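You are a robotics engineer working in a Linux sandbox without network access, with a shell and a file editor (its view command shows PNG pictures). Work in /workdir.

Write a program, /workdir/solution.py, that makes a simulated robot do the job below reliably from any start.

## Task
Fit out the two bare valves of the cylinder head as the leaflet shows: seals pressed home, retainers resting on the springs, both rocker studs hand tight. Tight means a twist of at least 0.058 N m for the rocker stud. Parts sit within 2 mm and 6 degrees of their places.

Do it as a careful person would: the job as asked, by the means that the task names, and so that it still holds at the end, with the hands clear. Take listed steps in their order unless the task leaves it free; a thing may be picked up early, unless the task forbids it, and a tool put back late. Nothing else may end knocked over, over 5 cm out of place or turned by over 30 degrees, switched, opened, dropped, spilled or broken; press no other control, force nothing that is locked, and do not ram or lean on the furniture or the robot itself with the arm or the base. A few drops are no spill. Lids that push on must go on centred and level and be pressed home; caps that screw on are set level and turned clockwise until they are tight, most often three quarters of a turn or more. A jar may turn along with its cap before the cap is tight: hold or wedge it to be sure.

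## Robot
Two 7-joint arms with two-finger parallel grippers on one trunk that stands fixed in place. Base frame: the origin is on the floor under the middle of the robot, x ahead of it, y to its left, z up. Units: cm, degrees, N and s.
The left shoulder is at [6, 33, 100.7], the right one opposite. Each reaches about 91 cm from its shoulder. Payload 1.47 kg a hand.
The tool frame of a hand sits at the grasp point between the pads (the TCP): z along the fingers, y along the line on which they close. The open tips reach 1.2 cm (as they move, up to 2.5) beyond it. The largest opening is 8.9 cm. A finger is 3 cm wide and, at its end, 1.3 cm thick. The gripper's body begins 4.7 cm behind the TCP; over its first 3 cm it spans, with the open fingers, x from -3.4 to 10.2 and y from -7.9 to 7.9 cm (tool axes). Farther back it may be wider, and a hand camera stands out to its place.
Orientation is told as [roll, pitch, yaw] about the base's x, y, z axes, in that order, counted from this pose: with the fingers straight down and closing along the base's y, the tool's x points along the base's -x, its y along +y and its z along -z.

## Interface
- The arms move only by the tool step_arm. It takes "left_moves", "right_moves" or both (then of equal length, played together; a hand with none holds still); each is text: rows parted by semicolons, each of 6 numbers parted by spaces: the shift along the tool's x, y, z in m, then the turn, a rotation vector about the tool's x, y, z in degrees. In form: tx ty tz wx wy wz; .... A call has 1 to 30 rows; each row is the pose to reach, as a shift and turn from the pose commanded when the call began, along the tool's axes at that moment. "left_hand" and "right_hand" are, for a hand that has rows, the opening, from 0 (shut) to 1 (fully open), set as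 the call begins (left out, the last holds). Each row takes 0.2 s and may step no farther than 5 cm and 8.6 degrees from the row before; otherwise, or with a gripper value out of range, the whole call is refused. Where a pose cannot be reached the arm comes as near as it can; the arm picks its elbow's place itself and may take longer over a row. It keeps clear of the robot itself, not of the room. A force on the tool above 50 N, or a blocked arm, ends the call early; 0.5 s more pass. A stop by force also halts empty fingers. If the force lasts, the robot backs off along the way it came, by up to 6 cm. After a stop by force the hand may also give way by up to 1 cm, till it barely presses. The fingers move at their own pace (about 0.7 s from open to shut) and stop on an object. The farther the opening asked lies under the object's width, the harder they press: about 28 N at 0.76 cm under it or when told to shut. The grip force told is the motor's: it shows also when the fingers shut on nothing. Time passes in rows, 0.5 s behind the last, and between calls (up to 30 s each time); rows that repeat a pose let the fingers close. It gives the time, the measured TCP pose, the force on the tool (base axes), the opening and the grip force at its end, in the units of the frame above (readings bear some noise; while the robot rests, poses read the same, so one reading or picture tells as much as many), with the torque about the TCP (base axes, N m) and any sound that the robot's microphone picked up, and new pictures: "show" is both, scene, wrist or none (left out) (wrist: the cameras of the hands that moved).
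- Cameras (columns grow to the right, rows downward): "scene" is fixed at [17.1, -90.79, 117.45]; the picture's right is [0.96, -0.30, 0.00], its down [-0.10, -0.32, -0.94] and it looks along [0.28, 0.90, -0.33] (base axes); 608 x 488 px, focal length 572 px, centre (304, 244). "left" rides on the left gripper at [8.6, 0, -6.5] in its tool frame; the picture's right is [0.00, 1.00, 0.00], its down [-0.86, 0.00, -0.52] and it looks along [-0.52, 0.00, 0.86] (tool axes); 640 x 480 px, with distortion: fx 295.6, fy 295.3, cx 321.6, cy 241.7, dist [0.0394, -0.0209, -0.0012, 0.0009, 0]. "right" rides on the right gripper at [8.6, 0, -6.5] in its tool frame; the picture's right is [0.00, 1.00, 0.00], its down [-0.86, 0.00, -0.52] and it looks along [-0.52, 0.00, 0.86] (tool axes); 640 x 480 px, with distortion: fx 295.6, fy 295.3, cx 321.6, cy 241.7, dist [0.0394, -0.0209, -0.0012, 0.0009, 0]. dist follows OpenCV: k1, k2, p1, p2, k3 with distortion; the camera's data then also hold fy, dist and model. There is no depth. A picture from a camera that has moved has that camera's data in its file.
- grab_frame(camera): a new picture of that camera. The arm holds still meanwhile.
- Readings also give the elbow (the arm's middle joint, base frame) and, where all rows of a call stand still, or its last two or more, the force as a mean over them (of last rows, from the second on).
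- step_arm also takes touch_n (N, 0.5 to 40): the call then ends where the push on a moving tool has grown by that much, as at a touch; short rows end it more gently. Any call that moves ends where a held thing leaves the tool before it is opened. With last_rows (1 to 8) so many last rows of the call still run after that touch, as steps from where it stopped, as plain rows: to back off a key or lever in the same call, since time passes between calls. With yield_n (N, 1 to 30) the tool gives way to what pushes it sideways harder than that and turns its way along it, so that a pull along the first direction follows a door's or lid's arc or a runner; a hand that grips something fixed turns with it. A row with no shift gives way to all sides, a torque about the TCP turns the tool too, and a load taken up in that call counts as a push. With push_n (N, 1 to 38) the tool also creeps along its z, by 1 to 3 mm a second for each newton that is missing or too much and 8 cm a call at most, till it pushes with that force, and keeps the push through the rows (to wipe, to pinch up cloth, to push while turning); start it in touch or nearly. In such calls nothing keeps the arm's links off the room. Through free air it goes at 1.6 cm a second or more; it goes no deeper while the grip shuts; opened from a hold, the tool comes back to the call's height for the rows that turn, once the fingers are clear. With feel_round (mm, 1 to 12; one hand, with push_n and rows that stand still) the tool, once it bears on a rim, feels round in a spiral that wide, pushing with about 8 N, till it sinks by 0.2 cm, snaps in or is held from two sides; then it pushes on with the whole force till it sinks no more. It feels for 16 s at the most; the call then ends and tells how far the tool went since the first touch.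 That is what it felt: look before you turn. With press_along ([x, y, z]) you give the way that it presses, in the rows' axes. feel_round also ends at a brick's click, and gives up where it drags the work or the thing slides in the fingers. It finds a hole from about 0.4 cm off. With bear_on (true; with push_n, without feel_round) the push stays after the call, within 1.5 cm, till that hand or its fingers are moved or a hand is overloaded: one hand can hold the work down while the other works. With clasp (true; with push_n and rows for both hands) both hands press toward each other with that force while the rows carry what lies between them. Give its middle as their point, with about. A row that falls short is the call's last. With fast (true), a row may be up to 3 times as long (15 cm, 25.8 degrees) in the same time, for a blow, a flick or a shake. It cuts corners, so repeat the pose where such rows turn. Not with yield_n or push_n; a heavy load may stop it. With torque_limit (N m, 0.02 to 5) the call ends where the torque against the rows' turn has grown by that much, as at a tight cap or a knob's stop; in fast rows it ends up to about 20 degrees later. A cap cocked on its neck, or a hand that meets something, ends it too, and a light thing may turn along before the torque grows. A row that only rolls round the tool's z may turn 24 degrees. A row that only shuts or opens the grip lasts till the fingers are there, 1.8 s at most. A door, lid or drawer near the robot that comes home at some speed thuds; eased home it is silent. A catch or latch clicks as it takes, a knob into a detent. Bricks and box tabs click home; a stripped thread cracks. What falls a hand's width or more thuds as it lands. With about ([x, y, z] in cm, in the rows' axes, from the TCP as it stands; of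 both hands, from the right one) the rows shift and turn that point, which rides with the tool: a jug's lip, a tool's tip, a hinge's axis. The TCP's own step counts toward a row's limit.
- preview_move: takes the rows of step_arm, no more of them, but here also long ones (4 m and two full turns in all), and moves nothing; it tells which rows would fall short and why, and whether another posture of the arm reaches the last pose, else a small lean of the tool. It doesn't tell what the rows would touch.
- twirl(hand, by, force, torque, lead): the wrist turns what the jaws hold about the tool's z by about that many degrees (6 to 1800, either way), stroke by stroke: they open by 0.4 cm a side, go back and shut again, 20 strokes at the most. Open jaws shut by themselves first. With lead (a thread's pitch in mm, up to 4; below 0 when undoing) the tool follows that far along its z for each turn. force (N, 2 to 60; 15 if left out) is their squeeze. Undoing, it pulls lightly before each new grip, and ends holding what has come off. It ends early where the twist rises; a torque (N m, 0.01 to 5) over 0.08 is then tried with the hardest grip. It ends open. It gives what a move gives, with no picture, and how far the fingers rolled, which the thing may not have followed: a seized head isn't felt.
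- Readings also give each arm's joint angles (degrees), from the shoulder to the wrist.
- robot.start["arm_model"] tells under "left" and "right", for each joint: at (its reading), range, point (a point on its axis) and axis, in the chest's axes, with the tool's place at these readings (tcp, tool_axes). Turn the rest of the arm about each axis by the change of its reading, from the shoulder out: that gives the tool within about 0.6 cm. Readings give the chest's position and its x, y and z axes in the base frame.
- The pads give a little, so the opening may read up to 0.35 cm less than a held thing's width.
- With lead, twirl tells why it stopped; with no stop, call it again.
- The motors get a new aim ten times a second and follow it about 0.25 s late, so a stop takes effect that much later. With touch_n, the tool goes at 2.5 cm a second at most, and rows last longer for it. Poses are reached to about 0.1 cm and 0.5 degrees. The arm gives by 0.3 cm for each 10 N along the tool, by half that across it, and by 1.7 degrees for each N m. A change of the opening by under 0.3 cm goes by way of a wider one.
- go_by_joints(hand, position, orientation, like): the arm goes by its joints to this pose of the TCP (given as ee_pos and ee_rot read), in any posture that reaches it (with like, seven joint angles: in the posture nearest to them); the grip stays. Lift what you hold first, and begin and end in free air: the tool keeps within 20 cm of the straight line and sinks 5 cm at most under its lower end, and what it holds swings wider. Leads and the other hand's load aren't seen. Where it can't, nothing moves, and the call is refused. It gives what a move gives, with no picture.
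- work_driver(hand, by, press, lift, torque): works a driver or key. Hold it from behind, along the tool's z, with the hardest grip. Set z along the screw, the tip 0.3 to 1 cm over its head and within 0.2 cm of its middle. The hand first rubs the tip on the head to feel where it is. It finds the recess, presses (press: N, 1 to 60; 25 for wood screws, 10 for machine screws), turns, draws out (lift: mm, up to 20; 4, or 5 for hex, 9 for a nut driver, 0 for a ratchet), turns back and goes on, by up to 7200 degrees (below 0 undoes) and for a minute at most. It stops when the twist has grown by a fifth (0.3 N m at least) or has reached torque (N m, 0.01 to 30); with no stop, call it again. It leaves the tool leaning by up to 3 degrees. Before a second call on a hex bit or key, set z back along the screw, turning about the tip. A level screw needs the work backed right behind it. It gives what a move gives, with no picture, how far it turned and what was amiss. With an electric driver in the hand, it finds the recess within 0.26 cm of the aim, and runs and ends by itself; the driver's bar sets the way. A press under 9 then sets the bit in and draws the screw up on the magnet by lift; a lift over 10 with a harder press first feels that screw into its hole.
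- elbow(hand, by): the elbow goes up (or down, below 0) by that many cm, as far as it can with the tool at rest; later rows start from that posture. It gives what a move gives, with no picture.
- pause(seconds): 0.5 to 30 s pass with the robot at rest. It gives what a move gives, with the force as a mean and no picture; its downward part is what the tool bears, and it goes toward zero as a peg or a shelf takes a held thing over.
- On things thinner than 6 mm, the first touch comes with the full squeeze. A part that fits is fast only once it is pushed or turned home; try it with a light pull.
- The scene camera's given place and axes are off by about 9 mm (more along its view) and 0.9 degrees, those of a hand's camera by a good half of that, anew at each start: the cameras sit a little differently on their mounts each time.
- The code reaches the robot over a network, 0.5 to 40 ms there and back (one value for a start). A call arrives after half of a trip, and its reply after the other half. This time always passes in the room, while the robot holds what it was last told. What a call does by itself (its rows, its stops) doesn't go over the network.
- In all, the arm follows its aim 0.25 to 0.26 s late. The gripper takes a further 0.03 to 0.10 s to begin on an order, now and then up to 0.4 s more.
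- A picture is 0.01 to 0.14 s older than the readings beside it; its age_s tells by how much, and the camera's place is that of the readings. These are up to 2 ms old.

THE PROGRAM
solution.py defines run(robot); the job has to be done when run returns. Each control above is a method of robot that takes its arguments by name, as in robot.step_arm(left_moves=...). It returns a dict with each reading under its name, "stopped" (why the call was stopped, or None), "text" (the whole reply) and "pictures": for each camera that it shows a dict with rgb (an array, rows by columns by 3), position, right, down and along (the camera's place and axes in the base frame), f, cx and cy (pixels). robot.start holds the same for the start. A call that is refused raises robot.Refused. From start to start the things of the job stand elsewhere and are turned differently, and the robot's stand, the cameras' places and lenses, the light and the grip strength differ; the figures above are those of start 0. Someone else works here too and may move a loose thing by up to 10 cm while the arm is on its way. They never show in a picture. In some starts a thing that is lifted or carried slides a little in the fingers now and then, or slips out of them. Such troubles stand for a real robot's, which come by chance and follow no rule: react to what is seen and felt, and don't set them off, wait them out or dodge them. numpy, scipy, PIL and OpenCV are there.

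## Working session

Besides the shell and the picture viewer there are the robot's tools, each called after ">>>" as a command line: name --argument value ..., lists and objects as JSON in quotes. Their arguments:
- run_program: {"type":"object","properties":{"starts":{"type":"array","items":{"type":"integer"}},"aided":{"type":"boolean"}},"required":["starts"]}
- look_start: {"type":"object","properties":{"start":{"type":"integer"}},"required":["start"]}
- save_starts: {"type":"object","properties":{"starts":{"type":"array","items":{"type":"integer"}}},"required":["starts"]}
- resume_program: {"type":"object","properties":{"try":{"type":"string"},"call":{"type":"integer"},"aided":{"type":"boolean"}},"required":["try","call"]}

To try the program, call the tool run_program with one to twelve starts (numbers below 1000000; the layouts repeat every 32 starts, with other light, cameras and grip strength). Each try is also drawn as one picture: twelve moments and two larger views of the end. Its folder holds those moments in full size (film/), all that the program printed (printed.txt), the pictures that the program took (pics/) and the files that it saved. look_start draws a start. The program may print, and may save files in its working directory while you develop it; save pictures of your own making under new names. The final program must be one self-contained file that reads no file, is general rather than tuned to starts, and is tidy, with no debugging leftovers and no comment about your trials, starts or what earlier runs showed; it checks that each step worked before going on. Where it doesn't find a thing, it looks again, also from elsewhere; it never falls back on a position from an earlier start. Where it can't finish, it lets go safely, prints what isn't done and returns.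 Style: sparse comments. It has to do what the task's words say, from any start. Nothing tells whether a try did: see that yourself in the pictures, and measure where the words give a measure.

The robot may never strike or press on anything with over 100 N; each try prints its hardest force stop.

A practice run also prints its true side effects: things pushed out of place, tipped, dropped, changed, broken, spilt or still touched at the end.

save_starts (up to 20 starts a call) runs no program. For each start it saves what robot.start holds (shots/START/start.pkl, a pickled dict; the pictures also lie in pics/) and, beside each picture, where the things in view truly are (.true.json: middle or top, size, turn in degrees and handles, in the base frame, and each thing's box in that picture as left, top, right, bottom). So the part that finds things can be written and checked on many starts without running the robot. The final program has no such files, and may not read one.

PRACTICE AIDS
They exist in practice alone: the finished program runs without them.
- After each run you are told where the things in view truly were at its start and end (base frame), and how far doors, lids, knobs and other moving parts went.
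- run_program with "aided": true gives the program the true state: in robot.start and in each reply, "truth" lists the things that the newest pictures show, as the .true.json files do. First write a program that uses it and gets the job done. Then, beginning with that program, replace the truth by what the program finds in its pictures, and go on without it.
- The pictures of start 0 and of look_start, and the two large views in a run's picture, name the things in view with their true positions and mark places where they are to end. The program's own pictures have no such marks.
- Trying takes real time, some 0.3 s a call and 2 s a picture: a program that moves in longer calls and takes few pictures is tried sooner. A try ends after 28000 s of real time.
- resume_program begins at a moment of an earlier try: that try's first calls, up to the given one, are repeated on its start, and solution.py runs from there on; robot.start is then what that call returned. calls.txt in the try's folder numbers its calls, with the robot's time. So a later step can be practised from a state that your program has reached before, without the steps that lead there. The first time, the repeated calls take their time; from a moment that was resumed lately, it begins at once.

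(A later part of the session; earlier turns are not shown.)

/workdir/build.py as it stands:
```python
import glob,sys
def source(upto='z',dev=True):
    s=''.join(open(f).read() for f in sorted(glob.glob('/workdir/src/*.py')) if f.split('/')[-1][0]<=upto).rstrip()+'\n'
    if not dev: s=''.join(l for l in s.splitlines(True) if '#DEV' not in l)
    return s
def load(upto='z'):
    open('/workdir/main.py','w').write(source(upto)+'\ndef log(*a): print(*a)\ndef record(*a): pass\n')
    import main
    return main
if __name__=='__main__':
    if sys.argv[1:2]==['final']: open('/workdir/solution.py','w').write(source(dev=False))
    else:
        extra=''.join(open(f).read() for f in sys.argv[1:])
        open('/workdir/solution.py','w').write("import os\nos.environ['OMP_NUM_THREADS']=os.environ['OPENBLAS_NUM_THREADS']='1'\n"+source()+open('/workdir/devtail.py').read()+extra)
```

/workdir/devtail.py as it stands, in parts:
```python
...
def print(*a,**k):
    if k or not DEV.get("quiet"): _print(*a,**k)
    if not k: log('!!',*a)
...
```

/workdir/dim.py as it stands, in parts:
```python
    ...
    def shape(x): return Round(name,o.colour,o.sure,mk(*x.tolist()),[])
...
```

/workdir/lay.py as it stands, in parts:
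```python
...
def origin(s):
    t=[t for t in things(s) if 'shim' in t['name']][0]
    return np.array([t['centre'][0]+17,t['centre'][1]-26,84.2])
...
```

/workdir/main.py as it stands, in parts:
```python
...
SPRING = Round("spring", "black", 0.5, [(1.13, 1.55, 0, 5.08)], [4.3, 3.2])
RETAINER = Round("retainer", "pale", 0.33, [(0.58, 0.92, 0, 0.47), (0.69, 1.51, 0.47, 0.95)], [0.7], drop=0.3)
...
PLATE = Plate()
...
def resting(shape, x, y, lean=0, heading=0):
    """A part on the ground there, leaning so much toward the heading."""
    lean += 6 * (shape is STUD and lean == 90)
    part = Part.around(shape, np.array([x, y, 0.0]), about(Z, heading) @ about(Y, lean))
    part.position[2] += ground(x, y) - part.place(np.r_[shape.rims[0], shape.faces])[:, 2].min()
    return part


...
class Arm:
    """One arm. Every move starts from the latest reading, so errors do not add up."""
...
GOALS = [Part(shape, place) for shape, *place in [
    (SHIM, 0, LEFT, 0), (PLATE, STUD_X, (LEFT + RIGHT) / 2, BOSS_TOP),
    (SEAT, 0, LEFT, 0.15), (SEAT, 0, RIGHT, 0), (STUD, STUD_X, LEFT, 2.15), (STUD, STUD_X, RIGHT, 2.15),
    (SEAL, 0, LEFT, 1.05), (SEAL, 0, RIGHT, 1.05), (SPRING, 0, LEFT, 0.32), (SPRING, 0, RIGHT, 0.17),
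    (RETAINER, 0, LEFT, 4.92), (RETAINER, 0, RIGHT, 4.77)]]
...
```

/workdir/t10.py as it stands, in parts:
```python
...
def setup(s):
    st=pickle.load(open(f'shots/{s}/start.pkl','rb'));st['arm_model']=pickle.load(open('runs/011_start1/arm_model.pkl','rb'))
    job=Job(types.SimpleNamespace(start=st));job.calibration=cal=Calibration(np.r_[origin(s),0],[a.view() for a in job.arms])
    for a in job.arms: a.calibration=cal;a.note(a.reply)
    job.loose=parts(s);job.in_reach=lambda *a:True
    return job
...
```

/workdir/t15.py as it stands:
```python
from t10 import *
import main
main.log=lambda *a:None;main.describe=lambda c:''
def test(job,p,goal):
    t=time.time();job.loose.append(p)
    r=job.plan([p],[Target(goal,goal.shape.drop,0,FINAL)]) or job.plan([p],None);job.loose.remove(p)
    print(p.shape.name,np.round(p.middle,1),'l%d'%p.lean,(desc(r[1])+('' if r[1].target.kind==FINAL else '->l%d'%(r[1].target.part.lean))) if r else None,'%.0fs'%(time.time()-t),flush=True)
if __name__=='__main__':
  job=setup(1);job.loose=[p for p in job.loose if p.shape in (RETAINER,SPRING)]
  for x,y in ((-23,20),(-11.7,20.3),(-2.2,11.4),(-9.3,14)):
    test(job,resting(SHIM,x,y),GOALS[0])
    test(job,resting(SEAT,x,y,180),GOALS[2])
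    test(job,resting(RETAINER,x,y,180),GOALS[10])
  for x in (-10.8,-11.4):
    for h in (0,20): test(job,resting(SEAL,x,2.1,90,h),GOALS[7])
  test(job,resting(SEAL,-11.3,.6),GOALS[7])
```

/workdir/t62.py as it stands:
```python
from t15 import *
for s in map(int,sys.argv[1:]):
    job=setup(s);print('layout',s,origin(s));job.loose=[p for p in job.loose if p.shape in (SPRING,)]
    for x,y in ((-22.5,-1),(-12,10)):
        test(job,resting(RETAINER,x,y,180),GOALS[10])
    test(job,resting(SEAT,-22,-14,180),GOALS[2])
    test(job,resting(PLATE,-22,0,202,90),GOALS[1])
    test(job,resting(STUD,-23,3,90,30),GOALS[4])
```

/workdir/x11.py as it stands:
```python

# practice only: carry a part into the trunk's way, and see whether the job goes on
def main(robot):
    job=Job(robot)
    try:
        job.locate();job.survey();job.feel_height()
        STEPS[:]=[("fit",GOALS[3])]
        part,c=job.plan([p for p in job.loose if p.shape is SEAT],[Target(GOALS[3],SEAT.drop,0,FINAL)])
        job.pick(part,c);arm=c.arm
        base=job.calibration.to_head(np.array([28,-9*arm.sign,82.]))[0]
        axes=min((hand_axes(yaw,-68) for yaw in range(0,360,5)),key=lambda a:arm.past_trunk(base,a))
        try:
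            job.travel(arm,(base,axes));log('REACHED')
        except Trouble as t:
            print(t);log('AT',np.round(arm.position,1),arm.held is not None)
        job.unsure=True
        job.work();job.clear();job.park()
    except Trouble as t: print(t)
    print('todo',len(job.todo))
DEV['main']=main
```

```bash
cd /workdir && cut -c1-210 runs/042_start403/dev.txt | grep -v -E " low | held | pick " ; echo; cut -c1-210 runs/042_start396/dev.txt | grep -v -E " low | held | pick "; cat o62.txt
```

```text
 19   48 survey [4, 3, 15, 14, 3, 2, 4, 2, 15, 13, 2, 1] [70.58 -8.98 84.28] shim1.35 seal1.05 seal1.02 seat1.22 seat1.14 late0.91 ring0.95 ring0.87 stud0.87 stud0.72 iner0.48 iner0.41
 26   92 felt True 84.16 84.28
 27   93 plan == seat [-17.   16.6  -8.2] right b0 e0.3/1.4 c3.5(1.7,0.2,1.6) t0 gap1.3 way2 
 35  109 grip 2.15/2.02 27.6 [-0.8, -0.5, 0.1]
 37  115 REACHED
 43  128 put down [-0.03 -0.13 -0.07] T [ 0.   -0.1   0.01] l0
 44  129 release [ 0. -0.  0.] [-0.5, -0.2, -0.9] 3.32
 67  180 survey [1, 4, 15, 12, 1, 3, 1, 1, 11, 11, 2, 2] [70.59 -8.99 84.19] shim1.44 seal0.98 seal0.96 seat1.24 seat1.08 late0.99 ring1.05 ring0.95 stud0.83 stud0.73 iner0.49 iner0.51
 67  180 plan == seat [-17.   21.2  -8.3] right b0 e0.3/1.4 c3.8(1.7,0.2,1.6) t0 gap1.3 way2 
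 75  227 grip 2.08/2.02 27.7 [-0.7, 0.2, 0.0]
 84  240 release [-0.02  0.05  0.  ] [0.8, 0.2, -0.3] 3.28
 85  241 placed seat h6 s1.24 d [ 0.04  0.03 -0.06] at [ 0.04  3.24 -0.06] l1.0 ERR [ 0.04 -0.05 -0.07] l0
 85  241 !! done: fit the right seat
 89  248 !! todo 0
 89  248 end real 260 cpu 108

 18   48 survey [3, 2, 14, 15, 4, 2, 2, 2, 16, 13, 2, 1] [55.45  1.02 84.27] shim1.37 seal1.05 seal0.99 seat1.23 seat1.11 late0.94 ring0.97 ring0.96 stud0.84 stud0.71 iner0.49 iner0.45
 22   82 felt True 84.22 84.27
 23   83 plan == seat [-17.   10.8  -8.7] left b0 e0.3/0.0 c2.1(1.1,0.2,0.7) t0 gap1.3 way2 
 28   93 grip 2.11/2.02 28.2 [1.1, 0.7, 0.2]
 30  100 REACHED
 37  114 put down [ 0.14  0.08 -0.11] T [0.1  0.1  0.01] l0
 38  115 release [-0.02 -0.02 -0.01] [0.8, 0.8, 0.0] 3.29
 57  156 survey [2, 2, 11, 12, 1, 1, 3, 1, 13, 14, 2, 1] [55.46  1.02 84.22] shim1.38 seal1.02 seal0.98 seat1.24 seat0.99 late1.01 ring1.00 ring0.98 stud0.82 stud0.72 iner0.52 iner0.44
 57  156 plan == seat [-17.   21.2  -8.2] right b0 e0.3/0.0 c2.2(1.1,0.4,0.7) t0 gap1.3 way2 
 63  188 grip 2.10/2.02 28.1 [0.4, 0.2, 0.5]
 73  203 release [0.04 0.01 0.07] [-0.2, -0.4, 0.1] 3.31
 74  204 placed seat h12 s1.14 d [ 0.01  0.02 -0.02] at [-0.    3.23 -0.02] l1.6 ERR [ 0.01  0.04 -0.03] l0
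 74  204 !! done: fit the right seat
 77  210 !! todo 0
 77  210 end real 205 cpu 67
layout 12 [55.5  1.  84.2]
retainer [-22.5  -1.  -10.7] l180 retaL b142 e-0.0/-1.2 c21.4(3.6,3.2,6.3) t38->l76 65s
retainer [-12.   10.  -10.7] l180 retaR b142 e-0.0/-0.7 c25.5(7.2,2.6,7.4) t38->l76 62s
seat [-22.  -14.  -10.8] l180 seatL b142 e-0.3/-1.0 c20.4(4.2,3.3,4.6) t38->l76 116s
guide plate [-22.    0.  -10.6] l158 None 27s
```

```bash
cd /workdir && sed -i 's/np.array(\[28,-9\*arm.sign,82.\])/np.array([21,-4*arm.sign,80.])/; s/hand_axes(yaw,-68)/hand_axes(yaw,-80)/' x11.py && python3 build.py x11.py && cat > t63.py <<'EOF'
from t15 import *
Arm.past_trunk=lambda self,p,a: np.full(np.shape(p)[:-1],99.)
for s in map(int,sys.argv[1:]):
    job=setup(s);print('layout',s,origin(s));job.loose=[p for p in job.loose if p.shape in (SPRING,)]
    test(job,resting(PLATE,-22,0,202,90),GOALS[1])
    for x,y in ((-22.5,-1),):
        test(job,resting(RETAINER,x,y,180),GOALS[10])
EOF
(timeout 200 python3 t63.py 12 > o63.txt 2>&1 &) ; echo
```

```text
(no output)
```

>>> run_program --starts '[396]' --aided true

```text
start 396: the program ran to its end; ended at 211 s after 76 calls; force stops 0; side effects: none; picture: runs/043_start396/film.png
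truly, at the start (base frame, cm): brass spring seat middle [38.5, 22.2, 76.0], turned 90.0 degrees; black valve spring middle [31.3, 26.5, 75.5], turned 57.0 degrees; silver spring retainer middle [38.5, -3.9, 75.8], turned 90.0 degrees; brass spring seat middle [38.5, 11.8, 75.5], turned 112.0 degrees; black valve spring middle [31.9, 7.2, 75.5], turned 49.0 degrees; silver spring retainer middle [37.9, -10.4, 75.1], turned 88.0 degrees; red spring shim middle [38.5, 27.0, 75.7], turned 90.0 degrees; black guide plate middle [39.3, -22.2, 76.4], turned -90.0 degrees; blue stem seal middle [46.1, 0.2, 73.7], turned 123.0 degrees; rocker stud middle [45.4, 2.0, 73.8], turned 89.0 degrees; blue stem seal middle [44.1, -17.2, 73.7], turned -87.0 degrees; rocker stud middle [39.3, -30.4, 75.9], turned 138.0 degrees; valve gear leaflet middle [82.6, 0.3, 98.3], turned -90.0 degrees
truly, at the end (base frame, cm): brass spring seat middle [55.5, 4.3, 84.6], turned 120.0 degrees; black valve spring middle [31.3, 26.5, 75.5], turned 57.0 degrees; silver spring retainer middle [38.5, -3.9, 75.8], turned 90.0 degrees; brass spring seat middle [39.5, 39.0, 73.4], turned 154.0 degrees; black valve spring middle [31.9, 7.2, 75.5], turned 49.0 degrees; silver spring retainer middle [37.9, -10.4, 75.1], turned 88.0 degrees; red spring shim middle [38.5, 27.0, 75.7], turned 90.0 degrees; black guide plate middle [39.3, -22.2, 76.4], turned -90.0 degrees; blue stem seal middle [46.1, 0.2, 73.7], turned 123.0 degrees; rocker stud middle [45.4, 2.0, 73.8], turned 89.0 degrees; blue stem seal middle [44.1, -17.2, 73.7], turned -87.0 degrees; rocker stud middle [39.3, -30.4, 75.9], turned 138.0 degrees; black cover nut middle [50.7, -67.3, 82.7], turned -90.0 degrees; black cover nut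 middle [54.2, -67.3, 82.7], turned -90.0 degrees; gold pump cover middle [52.5, -63.0, 81.4], turned -90.0 degrees; black cover nut middle [52.5, -58.4, 82.7], turned -90.0 degrees
truly, parts that move: white mailer right front ear turns from 90 (shut) to 0 (open) degrees: -0 at the start, -0 to -0 on the way, -0 at the end; white mailer right outer wall turns from 90 (shut) to 0 (open) degrees: -0 at the start, -0 to -0 on the way, -0 at the end; white mailer right wall top turns from 90 (shut) to 0 (open) degrees: -0 at the start, -0 to -0 on the way, -0 at the end; white mailer front wall turns from 90 (shut) to 0 (open) degrees: 0 at the start, 0 to 0 on the way, 0 at the end; white mailer right inner wall turns from 90 (shut) to 0 (open) degrees: -0 at the start, -0 to -0 on the way, -0 at the end
the left arm fell short
done: fit the right seat
todo 0
```

```bash
cd /workdir && cut -c1-250 runs/043_start396/dev.txt | grep -v -E " low | held | pick "; cat o62.txt o63.txt
```

```text
 18   48 survey [3, 3, 15, 14, 3, 2, 3, 2, 16, 13, 2, 1] [55.49  0.97 84.2 ] shim1.39 seal1.04 seal0.98 seat1.22 seat1.12 late0.94 ring0.97 ring0.96 stud0.84 stud0.69 iner0.50 iner0.45
 22   82 felt True 84.23 84.2
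 23   83 plan == seat [-17.   10.8  -8.7] left b0 e0.3/0.0 c2.1(1.1,0.2,0.7) t0 gap1.3 way2 
 28   94 grip 2.11/2.02 28.5 [0.1, 0.7, 0.7]
 30  100 SHORT [0.06 0.34 3.6 ] 3.0 [0.0, 0.2, -0.2] t: 99.7
left_ee_pos: [21.07, -3.61, 83.54]
left_ee_rot: [0.4, -80.0, 19.6]
left_force: [0.0, 0.2, -0.2]
left_torque: [0.01, 0.0, -0.02]
left_finger_gap: 2.11
left_finger_force: 27.7
left_joint angles: [69.6, 39.5, 33.8, 119.1, -69.5, 109.3, -15.8]
left_elbow: [10.93, 11.31, 120.29]
left hand out of 
 31  104 !! the left arm fell short
 31  104 AT [-17.   10.4  -0.5] True
 36  115 put down [ 0.01  0.08 -0.03] T [0.   0.   0.01] l0
 37  116 release [-0.  0.  0.] [-0.2, 0.4, 0.4] 3.31
 56  156 survey [2, 2, 11, 12, 1, 1, 3, 2, 13, 14, 3, 2] [55.48  0.98 84.23] shim1.40 seal1.04 seal0.99 seat1.23 seat0.99 late1.01 ring0.99 ring0.98 stud0.82 stud0.73 iner0.48 iner0.44
 56  156 plan == seat [-17.   21.2  -8.3] right b0 e0.3/0.0 c2.2(1.1,0.4,0.7) t0 gap1.3 way2 
 61  188 grip 2.13/2.02 28.1 [-0.7, 0.0, 0.4]
 71  202 release [-0.02 -0.   -0.06] [0.5, -0.6, 1.4] 3.32
 72  204 placed seat h13 s1.16 d [ 0.03  0.03 -0.01] at [ 0.02  3.24 -0.01] l1.2 ERR [ 0.03 -0.05 -0.02] l0
 72  204 !! done: fit the right seat
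 76  211 !! todo 0
 76  211 end real 181 cpu 66
layout 12 [55.5  1.  84.2]
retainer [-22.5  -1.  -10.7] l180 retaL b142 e-0.0/-1.2 c21.4(3.6,3.2,6.3) t38->l76 65s
retainer [-12.   10.  -10.7] l180 retaR b142 e-0.0/-0.7 c25.5(7.2,2.6,7.4) t38->l76 62s
seat [-22.  -14.  -10.8] l180 seatL b142 e-0.3/-1.0 c20.4(4.2,3.3,4.6) t38->l76 116s
guide plate [-22.    0.  -10.6] l158 None 27s
stud [-23.    3.  -10.4] l96 studL b105 e1.0/0.3 c15.6(4.9,1.6,0.3) t13->l96 39s
layout 11 [55.5 -9.  84.2]
retainer [-22.5  -1.  -10.7] l180 retaL b180 e0.9/-0.0 c23.0(1.7,0.9,0.9) t0->l180 81s
retainer [-12.   10.  -10.7] l180 retaR b142 e-0.0/-1.2 c20.7(3.6,2.9,5.8) t38->l76 62s
layout 12 [55.5  1.  84.2]
guide plate [-22.    0.  -10.6] l158 None 31s
retainer [-22.5  -1.  -10.7] l180 retaL b142 e-0.0/-1.2 c21.3(3.6,3.2,6.3) t38->l76 74s
```

```bash
cd /workdir && pkill -f t62.py; cp -r src bak/src_c15a && python3 build.py final && cp solution.py bak/solution_044.py && python3 -c "import solution; print('ok')" && grep -c -E "DEV|truth|log\(" solution.py; grep -n -E "DEV|truth|[^.]log\(" solution.py; (timeout 900 python3 - > o64.txt 2>&1 <<'EOF' &
from t15 import *
for s in (12,16):
    job=setup(s);print('layout',s,origin(s));job.loose=[]
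    for x,y,h in ((-22,0,0),(-22,0,180),(-22,0,270),(-22,0,45),(-22,0,135),(-22,0,90),(-12,-8,0),(-12,-8,180)):
        print(h,end=' ');test(job,resting(PLATE,x,y,202,h),GOALS[1])
EOF
)
```

```text
ok
4
```

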